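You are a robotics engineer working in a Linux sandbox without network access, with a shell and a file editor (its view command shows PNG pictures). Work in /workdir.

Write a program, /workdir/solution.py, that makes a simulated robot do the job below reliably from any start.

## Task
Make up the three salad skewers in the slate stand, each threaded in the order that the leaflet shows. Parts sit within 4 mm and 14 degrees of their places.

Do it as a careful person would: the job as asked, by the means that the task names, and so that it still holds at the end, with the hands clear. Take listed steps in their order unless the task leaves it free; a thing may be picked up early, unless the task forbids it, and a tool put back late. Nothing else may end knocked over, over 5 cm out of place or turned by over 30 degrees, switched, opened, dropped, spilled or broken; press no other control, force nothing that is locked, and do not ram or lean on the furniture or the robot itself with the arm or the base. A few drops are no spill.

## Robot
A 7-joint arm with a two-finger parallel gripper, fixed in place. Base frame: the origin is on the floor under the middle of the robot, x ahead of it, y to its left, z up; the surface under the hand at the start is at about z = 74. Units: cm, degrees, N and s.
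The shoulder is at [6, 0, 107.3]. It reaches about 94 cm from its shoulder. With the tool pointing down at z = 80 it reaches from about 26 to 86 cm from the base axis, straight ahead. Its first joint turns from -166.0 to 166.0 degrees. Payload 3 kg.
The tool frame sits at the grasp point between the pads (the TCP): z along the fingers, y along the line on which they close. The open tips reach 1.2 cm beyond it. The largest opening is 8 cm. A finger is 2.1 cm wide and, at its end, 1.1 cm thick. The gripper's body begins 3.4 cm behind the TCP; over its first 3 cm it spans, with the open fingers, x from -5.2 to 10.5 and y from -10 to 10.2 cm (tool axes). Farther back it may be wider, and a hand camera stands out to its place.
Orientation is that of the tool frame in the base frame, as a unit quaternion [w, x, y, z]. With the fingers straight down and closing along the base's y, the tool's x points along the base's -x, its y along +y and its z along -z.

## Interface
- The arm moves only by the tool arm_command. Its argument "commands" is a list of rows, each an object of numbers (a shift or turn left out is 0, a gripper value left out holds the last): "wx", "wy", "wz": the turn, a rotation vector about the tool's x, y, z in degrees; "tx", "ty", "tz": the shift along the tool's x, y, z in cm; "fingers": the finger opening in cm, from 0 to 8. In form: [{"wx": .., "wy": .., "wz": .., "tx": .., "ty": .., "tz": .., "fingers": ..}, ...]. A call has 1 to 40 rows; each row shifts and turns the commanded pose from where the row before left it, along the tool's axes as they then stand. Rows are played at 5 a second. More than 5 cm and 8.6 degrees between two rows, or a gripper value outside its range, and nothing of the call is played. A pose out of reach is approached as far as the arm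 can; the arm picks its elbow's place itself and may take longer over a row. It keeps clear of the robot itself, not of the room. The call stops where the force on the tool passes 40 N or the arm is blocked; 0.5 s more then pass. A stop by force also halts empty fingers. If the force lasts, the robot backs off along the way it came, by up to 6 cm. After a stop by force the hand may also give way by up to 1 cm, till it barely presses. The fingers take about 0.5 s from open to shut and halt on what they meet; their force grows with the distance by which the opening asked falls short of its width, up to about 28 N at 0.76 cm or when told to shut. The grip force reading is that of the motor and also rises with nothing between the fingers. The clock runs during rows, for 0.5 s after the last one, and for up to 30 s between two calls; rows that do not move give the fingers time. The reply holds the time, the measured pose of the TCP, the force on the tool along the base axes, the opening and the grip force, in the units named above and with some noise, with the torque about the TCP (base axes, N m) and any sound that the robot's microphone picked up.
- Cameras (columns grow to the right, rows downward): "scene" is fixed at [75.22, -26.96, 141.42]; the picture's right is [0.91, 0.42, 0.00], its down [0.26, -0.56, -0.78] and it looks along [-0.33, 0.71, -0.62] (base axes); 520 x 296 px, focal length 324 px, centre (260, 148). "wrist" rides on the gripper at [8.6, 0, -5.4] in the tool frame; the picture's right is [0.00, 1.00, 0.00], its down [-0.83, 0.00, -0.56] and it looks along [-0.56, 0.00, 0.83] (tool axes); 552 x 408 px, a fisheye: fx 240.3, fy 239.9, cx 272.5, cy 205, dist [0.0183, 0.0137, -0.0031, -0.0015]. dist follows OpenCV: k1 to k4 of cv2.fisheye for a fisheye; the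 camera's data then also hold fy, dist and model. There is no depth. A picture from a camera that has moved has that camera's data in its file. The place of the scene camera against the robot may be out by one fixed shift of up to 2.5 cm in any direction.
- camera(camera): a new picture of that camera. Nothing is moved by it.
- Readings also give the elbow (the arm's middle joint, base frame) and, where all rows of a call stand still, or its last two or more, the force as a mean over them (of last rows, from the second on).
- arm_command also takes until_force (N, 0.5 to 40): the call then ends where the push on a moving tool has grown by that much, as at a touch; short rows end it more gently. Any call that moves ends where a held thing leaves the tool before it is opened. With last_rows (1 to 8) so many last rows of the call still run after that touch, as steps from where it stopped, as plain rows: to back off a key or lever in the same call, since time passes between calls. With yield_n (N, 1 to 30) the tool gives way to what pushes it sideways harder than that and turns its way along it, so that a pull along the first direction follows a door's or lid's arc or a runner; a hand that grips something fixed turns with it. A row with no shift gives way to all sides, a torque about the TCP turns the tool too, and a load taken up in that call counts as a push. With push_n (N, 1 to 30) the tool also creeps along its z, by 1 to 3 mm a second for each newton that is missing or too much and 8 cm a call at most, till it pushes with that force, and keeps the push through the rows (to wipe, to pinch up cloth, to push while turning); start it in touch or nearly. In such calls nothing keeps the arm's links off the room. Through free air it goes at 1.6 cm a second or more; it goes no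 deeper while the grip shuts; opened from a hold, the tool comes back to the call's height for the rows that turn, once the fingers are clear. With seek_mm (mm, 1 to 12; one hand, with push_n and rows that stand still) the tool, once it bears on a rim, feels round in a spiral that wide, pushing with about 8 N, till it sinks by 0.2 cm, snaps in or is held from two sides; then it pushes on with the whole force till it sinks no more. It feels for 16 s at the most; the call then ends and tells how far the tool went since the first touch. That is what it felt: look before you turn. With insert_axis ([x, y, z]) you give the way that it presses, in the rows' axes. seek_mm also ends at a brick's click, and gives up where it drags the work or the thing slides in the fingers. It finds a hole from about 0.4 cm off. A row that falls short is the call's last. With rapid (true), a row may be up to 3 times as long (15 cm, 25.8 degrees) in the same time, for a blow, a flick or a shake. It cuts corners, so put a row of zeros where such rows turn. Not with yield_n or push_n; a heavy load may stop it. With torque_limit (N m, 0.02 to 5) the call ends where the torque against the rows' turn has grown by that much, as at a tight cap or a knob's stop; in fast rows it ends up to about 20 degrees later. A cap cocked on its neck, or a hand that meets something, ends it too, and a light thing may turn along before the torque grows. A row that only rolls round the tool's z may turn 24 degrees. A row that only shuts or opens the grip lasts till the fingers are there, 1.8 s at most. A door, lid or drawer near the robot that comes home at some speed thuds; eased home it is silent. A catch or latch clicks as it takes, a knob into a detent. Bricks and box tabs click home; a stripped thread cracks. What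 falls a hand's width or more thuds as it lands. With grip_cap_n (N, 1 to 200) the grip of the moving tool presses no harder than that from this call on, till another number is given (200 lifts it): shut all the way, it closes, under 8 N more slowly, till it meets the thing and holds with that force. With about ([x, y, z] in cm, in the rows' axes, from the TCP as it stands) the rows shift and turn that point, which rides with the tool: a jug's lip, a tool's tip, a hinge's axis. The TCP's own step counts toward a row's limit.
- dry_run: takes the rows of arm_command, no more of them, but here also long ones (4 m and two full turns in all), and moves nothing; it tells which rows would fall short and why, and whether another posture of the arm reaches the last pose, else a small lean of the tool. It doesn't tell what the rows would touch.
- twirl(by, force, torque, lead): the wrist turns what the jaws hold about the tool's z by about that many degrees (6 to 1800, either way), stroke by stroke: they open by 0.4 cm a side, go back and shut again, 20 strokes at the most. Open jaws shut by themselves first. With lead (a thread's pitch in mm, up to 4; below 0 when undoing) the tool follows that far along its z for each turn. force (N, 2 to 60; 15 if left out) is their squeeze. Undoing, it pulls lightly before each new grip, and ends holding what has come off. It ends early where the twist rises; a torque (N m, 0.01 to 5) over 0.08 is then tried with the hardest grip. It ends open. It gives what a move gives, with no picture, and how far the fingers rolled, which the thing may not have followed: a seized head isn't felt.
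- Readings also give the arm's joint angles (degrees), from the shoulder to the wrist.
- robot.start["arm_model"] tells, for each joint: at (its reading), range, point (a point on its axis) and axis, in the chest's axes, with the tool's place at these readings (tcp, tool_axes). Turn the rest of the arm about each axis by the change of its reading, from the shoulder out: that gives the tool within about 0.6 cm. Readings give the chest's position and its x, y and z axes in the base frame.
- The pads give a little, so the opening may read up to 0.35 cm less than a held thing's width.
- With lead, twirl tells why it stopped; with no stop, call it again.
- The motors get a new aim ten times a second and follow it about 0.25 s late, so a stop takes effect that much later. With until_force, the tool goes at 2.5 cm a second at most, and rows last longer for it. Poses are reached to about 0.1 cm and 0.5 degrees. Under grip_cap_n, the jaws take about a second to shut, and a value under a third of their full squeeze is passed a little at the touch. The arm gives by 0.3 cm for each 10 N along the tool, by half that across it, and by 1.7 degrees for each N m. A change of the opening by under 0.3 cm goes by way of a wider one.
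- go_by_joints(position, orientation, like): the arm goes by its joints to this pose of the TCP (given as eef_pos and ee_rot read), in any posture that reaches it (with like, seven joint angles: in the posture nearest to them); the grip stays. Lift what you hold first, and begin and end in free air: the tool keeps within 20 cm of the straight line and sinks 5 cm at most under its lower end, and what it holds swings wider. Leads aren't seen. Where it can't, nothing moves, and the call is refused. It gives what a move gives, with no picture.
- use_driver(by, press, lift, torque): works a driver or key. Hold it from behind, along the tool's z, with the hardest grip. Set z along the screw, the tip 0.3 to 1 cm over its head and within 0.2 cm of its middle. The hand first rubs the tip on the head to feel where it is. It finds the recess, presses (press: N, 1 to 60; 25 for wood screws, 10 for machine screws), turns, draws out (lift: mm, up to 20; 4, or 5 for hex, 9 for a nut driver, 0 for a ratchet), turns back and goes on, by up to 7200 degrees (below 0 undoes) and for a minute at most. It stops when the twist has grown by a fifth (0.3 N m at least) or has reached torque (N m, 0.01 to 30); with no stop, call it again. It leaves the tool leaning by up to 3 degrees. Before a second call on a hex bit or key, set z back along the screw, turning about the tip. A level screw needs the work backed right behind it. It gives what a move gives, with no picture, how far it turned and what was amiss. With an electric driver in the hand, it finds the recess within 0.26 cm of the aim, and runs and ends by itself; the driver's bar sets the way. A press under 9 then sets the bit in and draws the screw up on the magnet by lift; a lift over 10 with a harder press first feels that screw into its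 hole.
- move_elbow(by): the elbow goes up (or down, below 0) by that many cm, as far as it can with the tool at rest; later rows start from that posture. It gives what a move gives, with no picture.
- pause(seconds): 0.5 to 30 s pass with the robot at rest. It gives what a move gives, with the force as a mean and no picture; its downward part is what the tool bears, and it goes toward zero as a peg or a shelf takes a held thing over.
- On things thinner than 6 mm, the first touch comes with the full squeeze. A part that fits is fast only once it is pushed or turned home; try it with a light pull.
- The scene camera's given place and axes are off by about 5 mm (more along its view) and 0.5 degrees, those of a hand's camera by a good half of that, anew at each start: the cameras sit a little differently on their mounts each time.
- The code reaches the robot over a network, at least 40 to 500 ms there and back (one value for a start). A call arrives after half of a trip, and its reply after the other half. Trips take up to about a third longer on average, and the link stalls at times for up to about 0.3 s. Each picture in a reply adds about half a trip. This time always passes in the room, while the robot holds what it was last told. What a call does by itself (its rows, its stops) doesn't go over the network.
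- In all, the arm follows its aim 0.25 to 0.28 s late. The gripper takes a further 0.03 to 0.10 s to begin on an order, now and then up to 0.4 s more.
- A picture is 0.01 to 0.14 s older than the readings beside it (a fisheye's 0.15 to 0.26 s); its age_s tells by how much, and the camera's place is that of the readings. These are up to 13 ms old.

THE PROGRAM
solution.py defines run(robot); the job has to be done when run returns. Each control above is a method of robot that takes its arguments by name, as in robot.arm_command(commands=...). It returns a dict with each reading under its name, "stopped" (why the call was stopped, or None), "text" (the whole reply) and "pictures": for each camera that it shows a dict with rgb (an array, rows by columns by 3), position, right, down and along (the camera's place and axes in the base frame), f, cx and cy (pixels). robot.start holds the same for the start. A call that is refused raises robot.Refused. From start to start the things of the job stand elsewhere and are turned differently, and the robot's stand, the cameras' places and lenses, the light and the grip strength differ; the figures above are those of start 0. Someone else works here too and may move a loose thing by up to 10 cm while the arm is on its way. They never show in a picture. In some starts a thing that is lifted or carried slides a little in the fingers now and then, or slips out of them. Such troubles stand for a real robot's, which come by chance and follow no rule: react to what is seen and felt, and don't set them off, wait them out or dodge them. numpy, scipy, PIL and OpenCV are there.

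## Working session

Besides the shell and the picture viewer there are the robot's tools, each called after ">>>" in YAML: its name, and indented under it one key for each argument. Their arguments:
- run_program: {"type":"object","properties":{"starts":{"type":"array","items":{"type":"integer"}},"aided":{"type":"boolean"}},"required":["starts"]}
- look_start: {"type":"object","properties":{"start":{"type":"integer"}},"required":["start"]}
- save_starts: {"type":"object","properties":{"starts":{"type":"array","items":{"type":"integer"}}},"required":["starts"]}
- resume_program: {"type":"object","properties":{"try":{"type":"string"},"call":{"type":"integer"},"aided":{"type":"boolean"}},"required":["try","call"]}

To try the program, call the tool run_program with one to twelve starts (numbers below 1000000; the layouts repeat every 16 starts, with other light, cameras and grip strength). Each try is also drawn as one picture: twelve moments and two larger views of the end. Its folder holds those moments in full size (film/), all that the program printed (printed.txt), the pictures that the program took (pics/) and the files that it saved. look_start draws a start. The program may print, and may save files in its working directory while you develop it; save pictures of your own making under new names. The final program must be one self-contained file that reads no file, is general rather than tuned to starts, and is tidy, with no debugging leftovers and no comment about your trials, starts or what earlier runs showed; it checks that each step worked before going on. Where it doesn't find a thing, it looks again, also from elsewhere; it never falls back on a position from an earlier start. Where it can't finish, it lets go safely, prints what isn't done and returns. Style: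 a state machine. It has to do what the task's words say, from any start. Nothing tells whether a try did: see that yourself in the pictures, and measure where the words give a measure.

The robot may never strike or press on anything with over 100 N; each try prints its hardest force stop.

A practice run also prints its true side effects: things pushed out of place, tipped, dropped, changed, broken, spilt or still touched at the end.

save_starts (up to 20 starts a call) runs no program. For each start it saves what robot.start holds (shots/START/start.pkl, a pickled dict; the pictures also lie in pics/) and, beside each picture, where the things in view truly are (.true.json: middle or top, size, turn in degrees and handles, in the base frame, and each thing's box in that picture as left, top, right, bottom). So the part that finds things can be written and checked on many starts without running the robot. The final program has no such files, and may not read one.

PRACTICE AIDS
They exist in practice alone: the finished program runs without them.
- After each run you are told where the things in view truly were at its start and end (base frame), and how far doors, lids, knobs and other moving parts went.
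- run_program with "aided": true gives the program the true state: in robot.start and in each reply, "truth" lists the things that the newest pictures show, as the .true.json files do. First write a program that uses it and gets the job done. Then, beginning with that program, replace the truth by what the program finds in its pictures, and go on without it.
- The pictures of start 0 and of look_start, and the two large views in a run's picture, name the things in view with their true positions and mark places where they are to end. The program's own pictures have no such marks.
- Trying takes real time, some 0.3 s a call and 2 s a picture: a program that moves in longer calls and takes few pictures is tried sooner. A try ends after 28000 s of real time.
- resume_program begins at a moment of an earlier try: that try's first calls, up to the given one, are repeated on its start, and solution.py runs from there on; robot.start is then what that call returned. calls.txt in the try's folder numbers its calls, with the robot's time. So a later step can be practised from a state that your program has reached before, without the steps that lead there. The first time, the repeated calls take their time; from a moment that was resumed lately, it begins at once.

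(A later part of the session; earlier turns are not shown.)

```bash
cd /workdir && cat src/g_job.py
```

```text
# ---------------------------------------------------------------- the job

FOOD_GRIP = 10                      # N
TOUCH = 2.5                         # N
EMPTY_GAP = 0.08                    # fingers that shut further hold nothing
MOST_LEAN = 0.25                    # of a finished skewer's top piece from its socket
MOST_TWIST = 8.0                    # of a threaded cube from square to the stand
MOST_TROUBLES = 10                  # on the way to one skewer or piece
MOST_STATES = 400
STAND_LOOKS = ((-80, 0, 25.5), (-40, -30, 25), (0, -25, 25), (70, -10, 25), (130, 0, 25.5))    # yaw, pitch, distance
SURVEY_LOOKS = ((-19, 0, 97, 70, 0), (-22, 4, 97, 0, 0), (-14, -3, 97, 0, 0), (0, 8, 100, 0, -10),
                (16, -2, 100, 0, 0), (18, 12, 100, 0, -10), (34, 10, 100, 0, -10), (34, -4, 100, 0, 0),
                (46, 4, 100, 0, -10))                           # along and across the stand, z, yaw, pitch
WORK_MIDDLE, WORK_HALF = (15, 13), (50, 29)                     # along and across the stand
SEARCH_COLUMNS, SEARCH_ROWS = range(-28, 57, 12), range(-11, 26, 12)
SOCKET_SEARCH = ((0, 0, 0), (0.15, 0, 0), (-0.15, 0, 0), (0, 0.14, 0), (0, -0.14, 0), (0, 0, 0), (0.15, 0.14, 0),
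                 (0.15, -0.14, 0), (-0.15, 0.14, 0), (-0.15, -0.14, 0), (0.3, 0, 0), (-0.3, 0, 0), (0, 0.28, 0),
                 (0, -0.28, 0), (0, 0, 10), (0, 0, -10), (0, 0, 20), (0, 0, -20), (0.45, 0, 0), (-0.45, 0, 0))
BORE_SEARCH = ((0, 0, 0), (0.17, 0, 0), (-0.17, 0, 0), (0, 0.15, 0), (0, -0.15, 0), (0.34, 0, 0),
               (-0.34, 0, 0))                                   # both: shift ahead, shift to the left, twist
ROD_IN_VIEW = np.array([1.5, 0.0, 4.5])                         # a tip's place in the tool frame for a look


class Job:
    """A state machine: each state is a method that gives the next state, or raises Trouble."""

    def __init__(self, robot):
        self.robot = robot
        self.arm = Arm(robot)
        self.scene = Scene()
        self.socket = 0             # that is worked on
        self.target = None          # the piece that is worked on
        self.held = None            # a piece or a skewer, in the tool frame
        self.put_pitch = 0.0        # at which the held piece can be set down
        self.slot = None            # of the holder, from which the held skewer came
        self.searched = False       # closely, since the last survey
        self.troubles = 0

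    def run(self):
        state = self.find_stand
        for _ in range(MOST_STATES):
            try:
                state = state()
            except (Trouble, self.robot.Refused, ValueError, cv2.error) as trouble:     # the last two: a fit broke down
                print(f"{state.__name__}: {trouble}")
                self.troubles += 1
                state = self.recover
            if state is None or self.troubles > MOST_TROUBLES + (3 if self.held else 0):
                break
        self.finish()

    # ------------------------------------------------------------ moving and looking

    def go(self, goals, above=0.0, openings=None):
        """Go to the first of these poses that the arm can reach, or stop above it; gives its index."""
        arm = self.arm
        arm.raise_elbow()
        for index, goal in enumerate(goals):
            opening = None if openings is None else openings[index]
            load = finger_points(arm.gap, opening or arm.gap)
            if self.held:
                load = np.vstack([load, self.held.balls()])
            way = route(arm.pose, raised(goal, above), self.scene.solids(), load)
            if way and arm.can_follow(way + [goal]):
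                arm.follow(way, opening=opening)
                return index
        raise Trouble("no free way for the arm")

    def look_from(self, goals):
        self.go(goals, openings=None if self.held else [8.0] * len(goals))
        return self.arm.look()

    def free_poses(self, poses, extra_cost=0.0):
        return poses[ranked(poses, strain(poses, self.arm.pose, self.scene.solids()) + extra_cost)]

    def rod_views(self, skewer, row_yaw, pitches, variation):
        """Two views of a standing skewer: first slantwise, then square to its row."""
        for sides in (np.array([35, 145, 215, 325]) + variation, np.array([90, 270])):
            yaw, pitch = combinations(row_yaw + sides, np.array(pitches, float))
            wanted = pose_with(ROD_IN_VIEW, skewer.tip, yaw, pitch)
            poses = within_reach(wanted)
            cost = np.abs(pitch) / 15 + norm(poses - wanted) + np.abs(wrap(yaw - azimuth(poses))) / 100
            yield self.look_from(self.free_poses(poses, cost))

    def look_at_rod(self, skewer, row_yaw, stack=(), pitches=(0, -15, 15)):
        """Measure a standing skewer with a stack of pieces on it; gives it, or None, and the last view."""
        bare_from = HANDLE_LENGTH + 0.4 + sum(piece.kind.height for piece in stack)
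        stacked = [piece.solid() for pieces in self.scene.stacks for piece in pieces]
        for variation in (0, -25):
            views, screens = [], []
            for view in self.rod_views(skewer, row_yaw, pitches, variation):
                views.append(view)
                screens.append(stacked + ([self.arm.in_world(self.held).solid()] if self.held else []))
            measured = measure_skewer(views, skewer, bare_from, screens) or skewer_through(views, skewer, stack)
            if measured:
                break
        return measured, views[-1]

    def lower(self, depth, step):
        """Go down till the hand rests on something; gives how far it went."""
        start = self.arm.position[2]
        for _ in range(5):
            z = self.arm.position[2]
            rest = z - (start - depth)
            if rest < 0.2:
                break
            self.arm.shift(-rest * UP, step, until_force=TOUCH)
            if z - self.arm.position[2] < 0.12:
                break
        return start - self.arm.position[2]

    def lower_to(self, goal, step):
        """Go down to a pose from above it; gives how far short of it the hand stays."""
        self.arm.trim(at_height(goal, self.arm.position[2]), within=0.08)
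        depth = self.arm.position[2] - goal[2]
        return depth - self.lower(depth, step)

    def feel_in(self, point, target, pitch, hops, hover, depth, enough):
        """Lower a point of the held thing onto a target, hop by hop, till it sinks in; tells whether it did."""
        yaw = self.arm.pose[3]
        for ahead, left, twist in hops:
            aim = target + hover * UP + ahead * heading(yaw) + left * heading(yaw + 90)
            self.arm.follow([pose_with(point, aim, yaw + twist, pitch)], step=1.0)
            self.arm.trim(aim, point)
            sunk = self.lower(hover + depth, 0.17) - hover
            LOG("feel", float(ahead), float(left), float(twist), sunk, depth)
            if sunk > enough:
                self.arm.trim(at_height(aim, self.arm.place(point)[2]), point, within=0.1)
                return True
            self.lift(sunk + hover)
            if sunk < -0.7:
                raise Trouble("the held thing touches too early")
        return False

    def hover_skewer(self, slot):
        """Bring the held skewer upright over a slot, with its handle along it; gives the hand's pitch."""
        pitch = upright_pitch(self.held.axes[:, 2])
        yaws = slot.yaw - bearing(tool_axes(0.0, pitch) @ self.held.axes[:, 0]) + np.array([0, 180])
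        if self.troubles:
            self.go(self.free_poses(pose_with(self.held.foot, slot.point(0, 2), yaws, pitch)), above=6.0)
            self.feel_slide(slot.top[2])
        self.go(self.free_poses(pose_with(self.held.foot, slot.top, yaws, pitch)), above=6.0)
        return pitch

    def feel_slide(self, level):
        """Touch down on a level surface to learn how far the skewer has slid in the fingers."""
        sunk = self.lower(self.arm.place(self.held.foot)[2] - level + 1.0, 0.17)
        slide = self.arm.place(self.held.foot)[2] - level
        LOG("slide", float(slide))
        self.held = replace(self.held, middle=self.held.middle - slide * self.held.axes[:, 2])
        self.lift(sunk)

    def stick_in(self, slot, pitch):
        if not self.feel_in(self.held.foot, slot.top, pitch, SOCKET_SEARCH, 3.0, slot.top[2] - FOOT_Z, enough=1.1):
            raise Trouble("the handle doesn't find its slot")
        self.let_go(2.5, 5.0)

    def lift(self, height):
        self.arm.follow([raised(self.arm.pose, height)], step=1.5)

    def let_go(self, opening, height):
        if self.arm.gap < EMPTY_GAP:
            raise Trouble("the fingers are empty")
        self.arm.grip(opening, FOOD_GRIP)
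        self.held = None
        self.lift(height)

    # ------------------------------------------------------------ states: finding the things

    def wide_views(self):
        yield self.arm.look()
        yield View(self.robot.camera(camera="scene")["pictures"]["scene"])
        for yaw in (45, 70, 20, 95, -5, -30, -55, -80):
            yield self.look_from([pose(at_height(45 * heading(yaw), CLEAR_Z), yaw)])

    def find_stand(self):
        z = COUNTER_Z + PLATE_HEIGHT
        for guess in filter(None, (find_stand(view, z) for view in self.wide_views())):
            views = [self.look_from([looking_at(guess.top, guess.yaw + 90, 0, 30 + self.troubles)])]
            stand = find_stand(views[0], z)
            if stand:
                break
        else:
            raise Trouble("the stand doesn't show")
        front = stand.yaw + 90 + 5 * self.troubles
        for yaw, pitch, distance in STAND_LOOKS:
            views.append(self.look_from([looking_at(stand.top, front + yaw, pitch, distance)]))
        result = calibrate(views, stand)
        if not result:
            raise Trouble("the stand's sockets don't show plainly")
        self.arm.mount, self.scene.stand = result
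        return self.survey

    def survey(self):
        scene, stand = self.scene, self.scene.stand
        front = stand.yaw + 90 + 5 * self.troubles
        views = [self.look_from([within_reach(unwound(pose(at_height(stand.point(u, v), z), front + yaw, pitch)))])
                 for u, v, z, yaw, pitch in SURVEY_LOOKS]
        if None in scene.planted:
            scene.holder = find_block(views[:4], stand.point(-23, 5), stand.yaw + 90, (14, 14, 90), HOLDER_SIZE)
            scene.spare = [Skewer.standing(scene.holder.point(k * HOLDER_PITCH), scene.holder.along)
                           for k in (-1, 0, 1) if scene.holder]
        scene.leaflet = find_leaflet(views[1:2] + views[3:6], stand.point(9, 29), stand.yaw) or scene.leaflet
        scene.board = find_block(views[2:], stand.point(33, 4), stand.yaw, (13, 13, 30), BOARD_SIZE) or scene.board
        if not scene.is_mapped():
            raise Trouble("the holder, the leaflet or the board doesn't show")
        scene.loose, self.searched = scene.spot(views, stand.point(*WORK_MIDDLE), WORK_HALF), False
        LOG("survey", [(piece.name[:3], round(float(piece.doubt), 2)) for piece in scene.loose])
        return self.choose

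    def close_survey(self):
        """Views from low over all of the counter that the arm can reach."""
        scene, views = self.scene, []
        for row, v in enumerate(SEARCH_ROWS):
            for u in SEARCH_COLUMNS[::(-1) ** row]:
                place = scene.stand.point(u + self.troubles, v)
                place[2] = floor_height(place, scene.platforms()) + 1.0
                with contextlib.suppress(Trouble):
                    views.append(self.look_from(lookouts(scene, self.arm.pose, place, views[-1:])))
        if not views:
            raise Trouble("the hand can't get near the counter")
        return views

    def search(self):
        scene, lacking = self.scene, self.scene.lacking()
        seen = scene.spot(self.close_survey(), scene.stand.point(*WORK_MIDDLE), WORK_HALF, perched=True)
        LOG("search", dict(lacking), [(piece.name[:3], piece.middle, round(float(piece.doubt), 2)) for piece in seen])
        seen = [piece for piece in seen if piece.name in lacking or not is_perched(piece)]
        scene.loose = seen + [old for old in scene.likely() if all(norm(old.middle - new.middle) > 1.5 for new in seen)]
        self.searched = True
        return self.choose

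    def choose(self):
        scene = self.scene
        if scene.lacking() and not self.searched:
            return self.search
        cramped = [piece for piece in scene.likely() if scene.is_cramped(piece) and not piece.tries]
        if cramped and not any(scene.planted) and self.troubles < 4:
            self.target = cramped[0]        # goes onto the board before any skewer is in the way
            return self.find_piece
        if None in scene.planted:
            self.socket = scene.planted.index(None)
            return self.take_skewer
        last = scene.stacks[self.socket][-1:]
        if last and abs(scene.twist(last[0])) > MOST_TWIST and last[0].tries < 5:
            return self.square_cube
        heights = [len(stack) for stack in scene.stacks]
        if min(heights) < len(LAYERS):
            self.socket = heights.index(min(heights))
            name = LAYERS[min(heights)][self.socket]
            candidates = [piece for piece in scene.loose if piece.name == name]
            if not candidates:
                raise Trouble(f"no {name} is in sight")
            self.target = min(candidates, key=lambda piece: piece.doubt + 0.2 * piece.tries - 0.4 * is_perched(piece))
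            if self.target.tries and self.troubles > 2:
                self.target = scene.neighbour(self.target) or self.target       # goes onto the board to make room
            return self.find_piece
        if False in scene.approved:
            self.socket = scene.approved.index(False)
            return self.inspect
        return None

    # ------------------------------------------------------------ states: a skewer

    def take_skewer(self):
        arm, scene = self.arm, self.scene
        if not scene.spare:
            raise Trouble("no skewer shows in the holder")
        guess = min(scene.spare, key=lambda skewer: norm(skewer.tip - SHOULDER))
        seen, _ = self.look_at_rod(guess, scene.holder.yaw)
        if not seen:
            scene.spare.remove(guess)
            return self.take_skewer
        skewer = Skewer.standing(seen.point(SKEWER_LENGTH - 3.5), scene.holder.along)    # the pads will set it upright
        yaw, pitch, depth = combinations(scene.holder.yaw + ROD_FACETS, np.arange(-35, 11, 5.0), (2.6, 2.1, 1.6))
        poses = pose_with(np.zeros(3), skewer.point(SKEWER_LENGTH - depth[:, None]), yaw, pitch)
        poses = self.free_poses(poses, np.abs(pitch) / 10 - 3 * depth)
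        goal = poses[self.go(poses, above=4.0, openings=[2.0] * len(poses))]
        if self.lower_to(goal, 0.5) > 0.4:
            raise Trouble("the hand met something over the holder")
        arm.trim(goal[:3])
        arm.grip(0.0)
        scene.spare.remove(guess)
        if not EMPTY_GAP < arm.gap < 0.6:
            raise Trouble("the fingers missed the skewer")
        self.held, self.slot = arm.in_hand(skewer), replace(scene.holder, top=at_height(skewer.foot, scene.holder.top[2]))
        self.lift(6.5)
        return self.plant_skewer

    def plant_skewer(self):
        arm, socket = self.arm, self.scene.socket(self.socket)
        pitch = self.hover_skewer(socket)
        view = arm.look()
        pixel = plate_pixel(view, self.scene.stand, self.socket)
        if pixel is None or norm(view.on_level(pixel, socket.top[2]) - socket.top) > 0.3:
            raise Trouble("the socket isn't where it was")
        held = measure_held_skewer(view.relative_to(arm.position, arm.axes), self.held)
        if not held:
            raise Trouble("the held skewer doesn't show")
        LOG("skewer", self.held.foot, held.foot - self.held.foot, held.tip - self.held.tip)
        self.held = held
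        self.stick_in(socket, pitch)
        return self.check_skewer

    def return_skewer(self):
        self.stick_in(self.slot, self.hover_skewer(self.slot))
        return self.survey if any(self.scene.planted) else self.find_stand

    def check_skewer(self):
        scene = self.scene
        scene.planted[self.socket] = Skewer.standing(scene.socket(self.socket).top, scene.stand.along)
        scene.planted[self.socket], _ = self.look_at_rod(scene.planted[self.socket], scene.stand.yaw)
        if not scene.planted[self.socket]:
            raise Trouble("the skewer doesn't stand in its socket")
        self.troubles = 0
        return self.choose

    # ------------------------------------------------------------ states: a piece

    def is_due(self, piece):
        """Whether a piece is of the kind that is to be threaded now."""
        return all(self.scene.planted) and piece.name == LAYERS[len(self.scene.stacks[self.socket])][self.socket]

    def find_piece(self):
        scene, guess = self.scene, self.target
        guess.tries += 1
        views = []
        for count in (2, 4):
            while len(views) < count:
                views.append(self.look_from(lookouts(scene, self.arm.pose, guess.middle, views)))
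            seen = scene.spot(views, guess.middle, (12, 12), is_perched(guess))
            near = [piece for piece in seen if piece.name == guess.name and norm(piece.middle - guess.middle) < 2]
            piece = near and measure_upright(views, guess.name, near[0].middle)
            if piece or not near:
                break
        else:
            piece = measure_tilted(views, guess.name, near[0].middle)
        scene.note(seen, guess)
        if not near or not piece and near[0].doubt > 0.25:
            scene.loose.remove(guess)
            LOG("gone", guess.name, guess.middle, near and near[0].doubt)
            return self.choose
        if not piece:
            raise Trouble(f"can't tell how the {guess.name} lies")
        guess.middle, guess.axes, guess.doubt = scene.rested(piece), piece.axes, 0.0
        scene.make_room(guess)
        LOG("piece", guess.name, guess.middle, guess.tilt, len(views), bore_evidence(views, piece))
        return self.take_piece

    def take_piece(self):
        arm, scene, piece = self.arm, self.scene, self.target
        options = grasps(scene, arm.pose, piece)
        grasp = options[self.go([g.pose for g in options], above=4.0, openings=[g.opening for g in options])]
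        LOG("grasp", grasp.pose, grasp.opening, grasp.put_pitch)
        view = arm.look()
        if outline_match(view, piece, edge_pixels(view, piece, 0.35), within=5) < 0.3:
            scene.bumps.append(grasp.pose)
            raise Trouble(f"the {piece.name} doesn't show where it was")
        if self.lower_to(grasp.pose, 0.4) > 0.3:
            scene.bumps.append(grasp.pose)
            raise Trouble(f"the fingers met something beside the {piece.name}")
        held = arm.in_hand(piece)
        arm.grip(0.0, FOOD_GRIP)
        if not (-0.5 if grasp.square else -1.4) < arm.gap - held.width(np.eye(3)[1]) < 0.3 or arm.gap < 0.8:
            arm.grip(grasp.opening, FOOD_GRIP)
            raise Trouble(f"the fingers missed the {piece.name}")
        self.held, self.put_pitch = held, grasp.put_pitch
        scene.loose.remove(piece)
        self.lift(3.0)
        return self.thread if np.isnan(grasp.put_pitch) and self.is_due(piece) else self.set_down

    def set_down(self):
        arm, scene = self.arm, self.scene
        pitch = upright_pitch(self.held.bore) if np.isnan(self.put_pitch) else self.put_pitch
        poses = resting_poses(scene, arm.pose, self.held, pitch)
        goal = poses[self.go(poses, above=3.0)]
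        LOG("put", goal)
        if self.lower_to(goal, 0.25) > 1.0:
            scene.loose.append(replace(arm.in_world(self.held), middle=at_height(goal, scene.board.top[2] + 1)))
            raise Trouble("the board isn't clear there")
        self.target = arm.in_world(self.held)
        scene.loose.append(self.target)
        self.let_go(arm.gap + 1.5, 4.0)
        if self.target.tries > 6:
            raise Trouble(f"the {self.target.name} won't stand upright")
        return self.find_piece if self.is_due(self.target) else self.choose

    def thread(self):
        arm, scene, socket = self.arm, self.scene, self.socket
        name, height = self.held.name, self.held.kind.height
        skewer, view = self.look_at_rod(scene.planted[socket], scene.stand.yaw, scene.stacks[socket],
                                        pitches=[upright_pitch(self.held.bore)])
        held = measure_held(view.relative_to(arm.position, arm.axes), self.held)
        if not skewer or not held:
            raise Trouble(f"the rod or the held {name} doesn't show")
        LOG("rod", skewer.tip - scene.socket(socket).top, "held", self.held.middle, held.middle - self.held.middle, np.degrees(Rotation.from_matrix(held.axes @ self.held.axes.T).as_rotvec()))
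        scene.planted[socket], self.held = skewer, held
        mouth, pitch = held.middle + held.bore * height / 2, upright_pitch(held.bore)
        depth = threading_depth(scene, pose_with(mouth, skewer.tip, arm.pose[3], pitch), scene.seat(socket, name))
        if not self.feel_in(mouth, skewer.tip, pitch, BORE_SEARCH, 1.3, depth, enough=height):
            raise Trouble(f"the tip doesn't find the bore of the {name}")
        self.target = held
        self.let_go(arm.gap + 2.0, TIP_Z + 4 - arm.position[2])
        return self.check_piece

    def check_piece(self):
        scene = self.scene
        seat = scene.seat(self.socket, self.target.name)
        views = [self.arm.look()]
        if coverage(views[0], seat) < 0.5 or self.troubles:
            views = list(self.rod_views(scene.planted[self.socket], scene.stand.yaw, (0, -15, 15), 0))
        LOG("check", np.array([coverage(view, seat) for view in views]))
        if min(coverage(view, seat) for view in views) < 0.45:
            raise Trouble(f"the {seat.name} isn't on its skewer")
        scene.stacks[self.socket].append(measure_cube(views[-1], seat) if seat.kind.shape == "cube" else seat)
        LOG("twist", float(scene.twist(scene.stacks[self.socket][-1])))
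        self.troubles = 0
        return self.choose

    def square_cube(self):
        """Pinch a cube that has spun on its way down the rod, so that the pads turn it square again."""
        arm, scene, stack = self.arm, self.scene, self.scene.stacks[self.socket]
        stack[-1].tries += 1
        poses, above = squaring_poses(scene, arm.pose, stack[-1]), TIP_Z + 2 - stack[-1].middle[2]
        goal = poses[self.go(poses, above, openings=[4.5] * len(poses))]
        LOG("square", goal, goal[:3] - stack[-1].middle, float(wrist_bend(goal)), arm.joints)
        if self.lower_to(goal, 0.4) > 0.3:
            scene.bumps.append(goal)
            raise Trouble("the hand met something beside the skewer")
        arm.grip(0.0, FOOD_GRIP / 2)
        LOG("pinched", arm.gap, arm.joints, arm.look() and "")
        self.let_go(4.5, above)
        arm.untwist()
        *_, view = self.rod_views(scene.planted[self.socket], scene.stand.yaw, (0, -15, 15), 0)
        stack[-1] = measure_cube(view, stack[-1])
        LOG("squared", float(scene.twist(stack[-1])))
        return self.choose

    # ------------------------------------------------------------ states: a finished skewer

    def inspect(self):
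        """The top piece is at its height only if all below it are there, and over the socket only if the rod is upright."""
        scene, socket = self.scene, self.scene.socket(self.socket)
        top, skewer = scene.stacks[self.socket][-1], scene.planted[self.socket]
        views = list(self.rod_views(skewer, socket.yaw, (0, -15, 15), -10 * (self.troubles % 3)))
        top = measure_upright(views, top.name, top.middle, with_bore=False)
        if not top or abs(top.middle[2] - scene.stacks[self.socket][-1].middle[2]) > 0.5:
            raise Trouble("the top piece isn't at its height")
        lean = (top.middle - socket.top) @ socket.across
        LOG("inspect", top.name, float((top.middle - socket.top) @ socket.along), float(lean), float(top.middle[2] - scene.stacks[self.socket][-1].middle[2]))
        if abs(lean) > MOST_LEAN + 0.03 * self.troubles:
            self.troubles += 1
            return self.straighten
        scene.approved[self.socket] = True
        self.troubles = 0
        return self.choose

    def straighten(self):
        """Pinch the tip of a skewer that leans in its socket, so that it stands on its handle again."""
        socket = self.scene.socket(self.socket)
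        tip = at_height(socket.top, TIP_Z - 0.2)
        poses = self.free_poses(pose_with(np.zeros(3), tip, socket.yaw + ROD_FACETS, 0.0))
        goal = poses[self.go(poses, above=3.5, openings=[3.5] * len(poses))]
        if self.lower_to(goal, 0.4) > 0.4:
            raise Trouble("the hand met something over the skewer")
        self.arm.trim(goal[:3])
        self.arm.grip(0.0, FOOD_GRIP / 2)
        self.let_go(2.5, 4.0)
        return self.inspect

    # ------------------------------------------------------------ after a trouble, and the end

    def recover(self):
        arm, scene = self.arm, self.scene
        arm.play([{"tx": 0.0}] * 5)
        slipped = self.held if arm.gap < EMPTY_GAP else None
        if slipped or not self.held and arm.gap < 1:
            self.held = None
            arm.grip(2.5)
        arm.rise(TIP_Z + 4)
        arm.untwist()
        over_rod = all(scene.planted) and norm((arm.position - scene.planted[self.socket].tip)[:2]) < 2
        if isinstance(slipped, Piece) and over_rod:
            self.target = slipped           # it may have fallen onto its skewer
            return self.check_piece
        if isinstance(self.held, Skewer):
            return self.plant_skewer if self.troubles % 2 else self.return_skewer
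        if self.held:
            return self.set_down
        if not scene.stand:
            return self.find_stand
        return self.survey if slipped or self.troubles % 2 == 0 or not scene.is_mapped() else self.choose

    def finish(self):
        with contextlib.suppress(Trouble, self.robot.Refused):
            if self.held:
                self.lower(self.arm.position[2] - COUNTER_Z, 0.5)
                self.arm.grip(min(self.arm.gap + 2.0, 8.0))
            self.arm.rise(CLEAR_Z)
        for index, side in enumerate(("left", "middle", "right")):
            missing = ["the skewer"] * (not self.scene.planted[index])
            missing += [layer[index] for layer in LAYERS[len(self.scene.stacks[index]):]]
            if missing:
                print(f"Not done: the {side} socket lacks {', '.join(missing)}.")
            elif not self.scene.approved[index]:
                print(f"Not done: the {side} skewer could not be confirmed complete and upright.")
            elif any(abs(self.scene.twist(piece)) > 1.5 * MOST_TWIST for piece in self.scene.stacks[index]):
                print(f"Not done: the cheese on the {side} skewer isn't square to the stand.")
            else:
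                print(f"The {side} skewer is made up.")


def run(robot):
    Job(robot).run()
```

```bash
cd /workdir && cat src/a_base.py src/b_stand.py src/c_survey.py
```

```text
"""Make up three salad skewers in the slate stand, in the order of the leaflet.

Units are cm, degrees and N, in the robot's base frame.
"""
import collections
import contextlib
import copy
import functools
import itertools
from dataclasses import dataclass, field, replace

import cv2
import numpy as np
from scipy import ndimage
from scipy.optimize import least_squares
from scipy.spatial.transform import Rotation

# The leaflet: steps 3 to 7, each from the left skewer to the right one.
LAYERS = (
    ("cucumber", "carrot", "cheese"),
    ("cheese", "tomato", "olive"),
    ("tomato", "cucumber", "carrot"),
    ("carrot", "olive", "cucumber"),
    ("olive", "cheese", "tomato"),
)

COUNTER_Z = 74.0
STAND_SIZE = (24.8, 7.8, 3.2)
PLATE_SIZE = (2.8, 1.6)
PLATE_HEIGHT = 3.3
SOCKET_PITCH = 8.0
BOARD_SIZE = (29.7, 29.7, 1.2)
HOLDER_SIZE = (14.0, 6.0, 3.4)
HOLDER_PITCH = 4.5
LEAFLET_SIZE = (42.0, 30.0)
LEAFLET_LEAN = 30.0
PANEL_SIZE = (18.3, 5.8)            # the leaflet's black view from above
PANEL_PLACE = (10.0, -10.5)         # from the leaflet's middle
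PANEL_Z = COUNTER_Z + 4.4
SKEWER_LENGTH = 15.0
HANDLE_LENGTH = 4.0
FOOT_Z = COUNTER_Z + 1.0            # of a skewer in the holder or in the stand
TIP_Z = FOOT_Z + SKEWER_LENGTH
ROD_RADIUS = 0.15
ROD_FACETS = 11.25 * np.array([-1, 1, 15, 17])      # from the handle's faces to the nearest flats of the 16-sided rod

UP = np.array([0.0, 0.0, 1.0])


# ---------------------------------------------------------------- geometry

def unit(v):
    v = np.asarray(v, float)
    return v / (np.linalg.norm(v, axis=-1, keepdims=True) + 1e-12)


def norm(v):
    return np.linalg.norm(v, axis=-1)


def heading(degrees):
    a = np.radians(degrees)
    return np.stack([np.cos(a), np.sin(a), np.zeros_like(a)], -1)


def bearing(v):
    return float(np.degrees(np.arctan2(v[1], v[0])))


def wrap(angle, period=360.0):
    return (angle + period / 2) % period - period / 2


def turn(rotation_vector_degrees):
    return Rotation.from_rotvec(np.radians(rotation_vector_degrees)).as_matrix()


def moved(thing, origin, axes):
    """A thing that is given in a frame with this origin and these axes, in the outer frame."""
    return replace(thing, middle=origin + axes @ thing.middle, axes=axes @ thing.axes)


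def at_height(point, z):
    return np.array([point[0], point[1], z], float)


def ramp(x, none, full):
    return np.clip((x - none) / (full - none), 0, 1)


def grid(us, vs):
    u, v = np.meshgrid(us, vs)
    return u[..., None], v[..., None]


def span(half, step):
    n = int(round(half / step))
    return np.arange(-n, n + 1) * step


def combinations(*values):
    """One array for each list of values; together they run through all combinations."""
    return [a.ravel() for a in np.meshgrid(*values, indexing="ij")]


def best_on_grid(score, guess, halves, steps, rivals=8):
    """The values with the highest score(values, fineness): a coarse grid, then finer ones around its peaks."""
    def scores_around(middle, halves, fineness):
        tries = middle + np.stack(combinations(*map(span, halves, steps * fineness)), -1)
        parts = np.array_split(tries, len(tries) // 2000 + 1)
        return tries, np.concatenate([score(part, fineness) for part in parts])

    steps = np.array(steps, float)
    coarse, heights = scores_around(np.array(guess, float), halves, 1.0)
    results = []
    for _ in range(rivals):
        best = coarse[heights.argmax()]
        heights[(np.abs(coarse - best) < 2.5 * steps).all(1)] = -np.inf
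        for fineness in (1 / 3, 1 / 9):
            tries, scores = scores_around(best, 3 * fineness * steps, fineness)
            best = tries[scores.argmax()]
        results.append((best, scores.max()))
    return max(results, key=lambda result: result[1])


@dataclass
class Solid:
    """A box that is in the way of the hand or of the eye."""
    middle: np.ndarray
    axes: np.ndarray
    half: np.ndarray

    def distance(self, points):
        q = np.abs((points - self.middle) @ self.axes) - self.half
        return norm(np.maximum(q, 0)) + np.minimum(q.max(-1), 0)

    def hides(self, points, eye):
        start = (eye - self.middle) @ self.axes
        way = (points - eye) @ self.axes + 1e-9
        a, b = (-self.half - start) / way, (self.half - start) / way
        enter, leave = np.minimum(a, b).max(-1), np.maximum(a, b).min(-1)
        return (enter < leave) & (enter < 1) & (leave > 0)


@dataclass
class Block:
    """An upright box, given by the middle of its top face."""
    top: np.ndarray
    yaw: float
    size: tuple

    @property
    def along(self):
        return heading(self.yaw)

    @property
    def across(self):
        return heading(self.yaw + 90)

    def point(self, u, v=0.0):
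        return self.top + u * self.along + v * self.across

    def solid(self, margin=0.0):
        half = np.array(self.size) / 2
        return Solid(self.top - half[2] * UP, np.array([self.along, self.across, UP]).T, half + margin)

    def outside(self, points):
        """How far points lie outside its outline, seen from above; below 0 inside."""
        d = np.asarray(points) - self.top
        u = np.abs(d @ self.along) - self.size[0] / 2
        v = np.abs(d @ self.across) - self.size[1] / 2
        return np.hypot(np.maximum(u, 0), np.maximum(v, 0)) + np.minimum(np.maximum(u, v), 0)


# ---------------------------------------------------------------- pictures

class View:
    """A picture with its camera's place; mount is the correction of that place."""

    def __init__(self, data, mount=None, gap=8.0):
        self.gap = gap
        self.raw = np.asarray(data["rgb"])[..., :3]
        self.focal = np.array([data["f"], data.get("fy", data["f"])], float)
        self.centre = np.array([data["cx"], data["cy"]], float)
        self.dist = np.array(data["dist"], float) if data.get("model") == "fisheye" else None
        u, _, vt = np.linalg.svd(np.array([data["right"], data["down"], data["along"]], float).T)
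        self.given = np.array(data["position"], float), u @ vt
        self.correct(np.zeros(6) if mount is None else mount)
        self.clipped = ramp(self.raw.astype(np.float32), 240, 250)
        self.rgb = self.white_balanced()
        h, s, v = hsv(self.rgb)
        self.hsv = h - self.clipped[..., 0] * ramp(s, 0.55, 0.7) * np.clip(h - 32, 0, 15), s, v     # orange clips to yellow
        self.tints = {}

    def correct(self, mount):
        origin, axes = self.given
        self.origin = origin + axes @ mount[:3]
        self.axes = axes @ turn(mount[3:])

    def relative_to(self, origin, axes):
        """The same picture, with the camera's place given in another frame."""
        view = copy.copy(self)
        view.origin, view.axes = (self.origin - origin) @ axes, axes.T @ self.axes
        return view

    def white_balanced(self):
        """The picture without its colour cast; a clipped channel counts as at least as bright as the others."""
        rgb = self.raw.astype(np.float32)
        pixels = rgb[::3, ::3].reshape(-1, 3)
        high, low = pixels.max(1), pixels.min(1)
        grey = pixels[(high > 70) & (high < 245) & (high - low < 0.33 * high)]
        if len(grey) >= 200:
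            rgb /= np.median(grey / grey.mean(1, keepdims=True), axis=0)
        return rgb + self.clipped * (rgb.max(-1, keepdims=True) - rgb)

    def bend(self, angle):
        return 1 + np.polyval(np.r_[self.dist[::-1], 0], angle * angle)

    def project(self, points):
        q = (np.asarray(points, float) - self.origin) @ self.axes
        if self.dist is None:
            scale = 1 / np.maximum(q[..., 2], 1e-3)
        else:
            r = np.hypot(q[..., 0], q[..., 1]) + 1e-9
            angle = np.minimum(np.arctan2(r, q[..., 2]), 1.6)
            scale = angle * self.bend(angle) / r
        return q[..., :2] * scale[..., None] * self.focal + self.centre

    def ray(self, pixels):
        xy = (np.asarray(pixels, float) - self.centre) / self.focal
        r = norm(xy) + 1e-9
        if self.dist is None:
            angle = np.arctan(r)
        else:
            angle = r
            for _ in range(6):
                angle = r / self.bend(angle)
        q = np.concatenate([xy * (np.sin(angle) / r)[..., None], np.cos(angle)[..., None]], -1)
        return q @ self.axes.T

    def on_level(self, pixels, z):
        rays = self.ray(pixels)
        return self.origin + rays * ((z - self.origin[2]) / np.minimum(rays[..., 2], -1e-3))[..., None]

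    def shows_pixels(self, uv):
        """Inside the lens's circle and clear of the hand."""
        height, width = self.raw.shape[:2]
        inside = (uv[..., 0] > 1) & (uv[..., 0] < width - 2) & (uv[..., 1] > 1) & (uv[..., 1] < height - 2)
        if self.dist is None:
            return inside
        x, y = np.moveaxis((uv - self.centre) / self.focal, -1, 0)
        return inside & (x * x + y * y < 1.22) & (y < 0.55) & ((y < 0.23) | (np.abs(x) < 0.042 * self.gap))

    def shows(self, points):
        return self.shows_pixels(self.project(points))

    def sample(self, points, image=None, smooth=False):
        return read_pixels(self.rgb if image is None else image, self.project(points), smooth)

    def tint(self, name):
        if name not in self.tints:
            self.tints[name] = KINDS[name].tint(self).astype(np.float32)
        return self.tints[name]


def read_pixels(image, pixels, smooth=False):
    flat = pixels.reshape(-1, 2).astype(np.float32)
    padded = np.concatenate([flat, np.zeros((-len(flat) % 512, 2), np.float32)]).reshape(-1, 512, 2)
    values = cv2.remap(image, padded, None, cv2.INTER_CUBIC if smooth else cv2.INTER_LINEAR)
    return values.reshape((-1,) + image.shape[2:])[:len(flat)].reshape(pixels.shape[:-1] + image.shape[2:])


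def hsv(rgb):
    """Hue in degrees from -60 to 300, saturation from 0 to 1, and value."""
    flat = np.maximum(np.asarray(rgb, np.float32), 0).reshape(-1, 1, 3)
    h, s, v = np.moveaxis(cv2.cvtColor(flat, cv2.COLOR_RGB2HSV).reshape(np.shape(rgb)), -1, 0)
    return np.where(h > 300, h - 360, h), s, v


def blobs(mask, least=1):
    """The pixels (column, row) of each connected patch of a mask."""
    labels, _ = ndimage.label(mask)
    found = []
    for k, box in enumerate(ndimage.find_objects(labels), 1):
        rows, cols = np.nonzero(labels[box] == k)
        if len(rows) >= least:
            found.append(np.stack([cols + box[1].start, rows + box[0].start], 1))
    return found


# ---------------------------------------------------------------- the stand

def is_brass(rgb):
    h, s, v = hsv(rgb)
    return (h > 25) & (h < 62) & (s > 0.25) & (v > 70)


def is_slate(rgb):
    _, _, v = hsv(rgb)
    return (v < 135) & (rgb[..., 0] - rgb[..., 2] < 10)


def stand_at(middle, yaw):
    """The stand with its long axis pointing to the right, as seen from the robot."""
    if heading(yaw + 90) @ at_height(middle, 0) < 0:
        yaw += 180
    return Block(np.array(middle, float), wrap(yaw), STAND_SIZE)


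def stand_match(view, stand):
    """How much of the slate and of the plates is where it should be, times how little slate there is around it."""
    u, v = grid(span(11, 1), np.array([-2.9, -2.2, 2.2, 2.9]))
    top = stand.point(u, v)
    u, v = grid(span(11, 1), np.array([-7.5, 7.5]))
    around = stand.point(u, v)
    seen, seen_around = view.shows(top), view.shows(around)
    if seen.mean() < 0.6 or not seen_around.any():
        return 0.0
    slate = view.sample(top)[seen]
    lighter = view.sample(around)[seen_around].mean(-1) > 1.25 * np.median(slate.mean(-1))
    u, v = grid(span(1.3, 0.1), span(0.7, 0.1))
    brass = min(is_brass(view.sample(stand.point(k * SOCKET_PITCH + u, v))).mean() for k in (-1, 0, 1))
    return is_slate(slate).mean() * ramp(brass, 0.1, 0.3) * min(1.0, 1.5 * lighter.mean())


def find_stand(view, z):
    """The stand, from three brass plates in a row on slate; None if it doesn't show."""
    spots = []
    for pixels in blobs(is_brass(view.rgb) & view.shows_pixels(pixel_grid(view)), 3):
        points = view.on_level(pixels, z)
        if np.ptp(points, axis=0).max() < 6 and norm(points.mean(0)[:2]) < 110:
            spots.append(points.mean(0))
    best, best_score = None, 0.6
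    for a, b in itertools.combinations(spots, 2):
        if abs(norm(a - b) - 2 * SOCKET_PITCH) > 1.5:
            continue
        middle = (a + b) / 2
        miss = min(norm(spot - middle) for spot in spots)
        if miss < 1.2:
            stand = stand_at(middle, bearing(b - a))
            score = stand_match(view, stand) - 0.1 * miss
            if score > best_score:
                best, best_score = stand, score
    return best


def pixel_grid(view):
    rows, cols = np.indices(view.raw.shape[:2])
    return np.stack([cols, rows], -1)


def plate_pixel(view, stand, socket):
    """Where the middle of an empty socket's plate shows in a view, or None."""
    u, v = grid(span(2.9, 0.04), span(2.3, 0.04))
    points = stand.point((socket - 1) * SOCKET_PITCH + u, v)
    if not view.shows(points[::10, ::10]).all():
        return None
    red = view.sample(points, smooth=True)[..., 0]
    patches = blobs(red > np.percentile(red, (50, 93)).mean(), 500)
    if not patches:
        return None
    plate = np.zeros(red.shape, bool)
    plate[tuple(max(patches, key=len).T[::-1])] = True
    distance = ndimage.distance_transform_edt(~ndimage.binary_fill_holes(plate))
    level = (np.median(red[plate]) + np.median(red[(distance > 5) & (distance < 10)])) / 2
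    plate = ndimage.binary_fill_holes((red > level) & (distance < 4))
    area = plate.sum() * 0.04 ** 2
    if not 0.8 < area / np.prod(PLATE_SIZE) < 1.25:
        return None
    return view.project(points[plate].mean(0))


def calibrate(views, stand):
    """Fit the camera's mount and the stand's place to the plates as seen from several sides."""
    def unpack(x):
        for view in views:
            view.correct(x[:6])
        return stand_at(x[6:9], x[9])

    def errors(x):
        block = unpack(x)
        misses = [view.project(block.point((k - 1) * SOCKET_PITCH)) - uv for view, k, uv in seen]
        return np.r_[np.ravel(misses) / 0.2, x[:6] / 0.3]

    x = np.r_[np.zeros(6), stand.top, stand.yaw]
    for _ in range(3):
        block = unpack(x)
        seen = [(view, k, plate_pixel(view, block, k)) for view in views for k in range(3)]
        seen = [s for s in seen if s[2] is not None]
        if len(seen) < 2 * len(views):
            return None
        fit = least_squares(errors, x, loss="soft_l1")
        x = fit.x
    if np.median(np.abs(fit.fun[:-6])) > 2.0:
        return None
    return x[:6], unpack(x)


# ---------------------------------------------------------------- board, holder and leaflet

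def find_rectangle(views, guess, yaw, leeway, size, lean=90.0, dark=False):
    """The middle, yaw and edge contrast (0 to 1) of a light or dark rectangle at the height of guess."""
    half = np.array(size[:2]) / 2
    marks = np.linspace(-0.85, 0.85, 7)
    rim = np.array([[s, m] for s in (-1, 1) for m in marks] + [[m, s] for s in (-1, 1) for m in marks])
    outward = np.trunc(rim)
    greys = [view.rgb.mean(-1) for view in views]

    def brightness(points):
        return np.ma.array([view.sample(points, grey) for view, grey in zip(views, greys)],
                           mask=[~view.shows(points) for view in views])

    def score(poses, fineness):
        middle = np.c_[poses[:, :2], np.full(len(poses), guess[2])][:, None]
        right = heading(poses[:, 2])[:, None]
        up = heading(poses[:, 2] + 90)[:, None] * np.sin(np.radians(lean)) + UP * np.cos(np.radians(lean))
        inner, outer = (brightness(middle + flat[:, :1] * right + flat[:, 1:] * up)
                        for flat in (rim * half + side * outward * max(0.8 * fineness, 0.2) for side in (-1, 1)))
        in_each_view = np.tanh((inner - outer) / 30).mean(0).filled(0)
        without_glare = np.tanh((inner.min(0) - outer.min(0)) / 30).filled(0)
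        return (in_each_view + without_glare).mean(1) / (-2 if dark else 2)

    (x, y, yaw), contrast = best_on_grid(score, [*guess[:2], yaw], leeway, (1.0, 1.0, 55 / norm(half)))
    return np.array([x, y, guess[2]]), yaw, contrast


def find_block(views, guess, yaw, leeway, size):
    top, yaw, contrast = find_rectangle(views, at_height(guess, COUNTER_Z + size[2]), yaw, leeway, size)
    return Block(top, yaw, size) if contrast > 0.4 else None


def find_leaflet(views, guess, yaw):
    """The leaflet and the room behind it, found by its black panel."""
    panel, yaw, contrast = find_rectangle(views, at_height(guess, PANEL_Z), yaw, (13, 13, 30), PANEL_SIZE,
                                          LEAFLET_LEAN, dark=True)
    if contrast < 0.6:
        return None
    right = heading(yaw)
    up = turn(-LEAFLET_LEAN * right) @ UP
    back = np.cross(up, right)
    middle = panel - PANEL_PLACE[0] * right - PANEL_PLACE[1] * up + 12 * back
    return Solid(middle, np.array([right, back, up]).T, np.array([LEAFLET_SIZE[0], 24, LEAFLET_SIZE[1]]) / 2)


# ---------------------------------------------------------------- pieces

@dataclass(frozen=True)
class Kind:
    shape: str
    radius: float
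    height: float
    end_radius: float
    hues: tuple = None

    def tint(self, view):
        """How much each pixel has the colour of this kind, from 0 to 1."""
        h, s, v = view.hsv
        if self.hues is None:
            around = cv2.morphologyEx(v, cv2.MORPH_CLOSE, np.ones((71, 71), np.uint8))
            dark = np.maximum(ramp(v, 70, 50), ramp(v / (around + 1), 0.66, 0.5))
            green = ramp((view.rgb[..., 1] - view.rgb[..., 0]) / (v + 10), 0.02, 0.12)
            return dark * (1 - green) * ramp(s * v, 45, 30)
        low, high, pale = self.hues
        low, high = low - 12 * view.clipped[..., 1], high + 5 * view.clipped[..., 0]
        pale = pale * (1 - 0.45 * ramp(v, 190, 250))            # glare washes colours out
        tint = ramp(np.minimum(h - low, high - h), -1.5, 1.5) * ramp(s, 0.7 * pale, 1.3 * pale) * ramp(s * v, 4, 15)
        enclosed = np.zeros(tint.shape, np.uint8)               # an overexposed top has the colour of its rim
        for pixels in blobs(tint > 0.5, 10):
            if np.ptp(pixels, axis=0).max() < 90:
                cv2.fillConvexPoly(enclosed, cv2.convexHull(pixels), 1)
        return np.maximum(tint, enclosed * view.clipped[..., 1])


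KINDS = {
    "cucumber": Kind("disc", 1.7, 1.4, 1.7, (68, 150, 0.14)),
    "carrot": Kind("disc", 1.3, 1.3, 1.3, (17, 37, 0.42)),
    "cheese": Kind("cube", 1.0, 2.0, 1.0, (39, 58, 0.3)),
    "tomato": Kind("ball", 1.3, 2.3, 0.6, (-20, 16, 0.42)),
    "olive": Kind("ball", 0.95, 2.1, 0.5),
}


def floor_height(points, platforms, inset=0.0):
    """The height of the counter, or of the block that stands there."""
    return np.max([np.where(block.outside(points) < -inset, block.top[2], COUNTER_Z) for block in platforms], 0)


def spot_pieces(views, middle, yaw, half, platforms, screens):
    """Name, place and score of each piece that the views agree on, in a rectangle on the counter."""
    cell, names = 0.25, tuple(KINDS)
    u, v = grid(span(half[0], cell), span(half[1], cell))
    ground = at_height(middle, 0) + u * heading(yaw) + v * heading(yaw + 90)
    floors = floor_height(ground, platforms)
    tints = [np.stack([view.tint(name) for name in names], -1) for view in views]
    scores = np.zeros(ground.shape[:2] + (len(names),))
    for floor in np.unique(floors):
        points, where = ground + (floor + 1.0) * UP, floors == floor
        total, count = 0.0, 0.0
        for view, tint in zip(views, tints):
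            seen = view.shows(points) & (view.origin[2] - floor > 0.4 * norm(points - view.origin))
            for screen in screens:
                seen &= ~screen.hides(points, view.origin)
            total = total + seen[..., None] * view.sample(points, tint).reshape(scores.shape)
            count = count + seen[..., None]
        agreed = (total / np.maximum(count, 1)) ** 2 * (count >= min(2, len(views)))
        for k, name in enumerate(names):
            r = norm(np.dstack(grid(span(4, cell), span(4, cell)))) - KINDS[name].radius
            core, rim, around = (ring / ring.sum() for ring in (r < -0.15, (r > 0.3) & (r < 0.8), (r > 1.0) & (r < 1.8)))
            scores[where, k] = cv2.filter2D(agreed[..., k], -1, core - (rim + around) / 2)[where]
    found = []
    while scores.max() > 0.45:
        row, col, k = np.unravel_index(scores.argmax(), scores.shape)
        found.append((names[k], ground[row, col] + (floors[row, col] + 1.0) * UP, scores[row, col, k]))
        scores[norm(ground - ground[row, col]) < KINDS[names[k]].radius + 1.0] = 0
    return found
```

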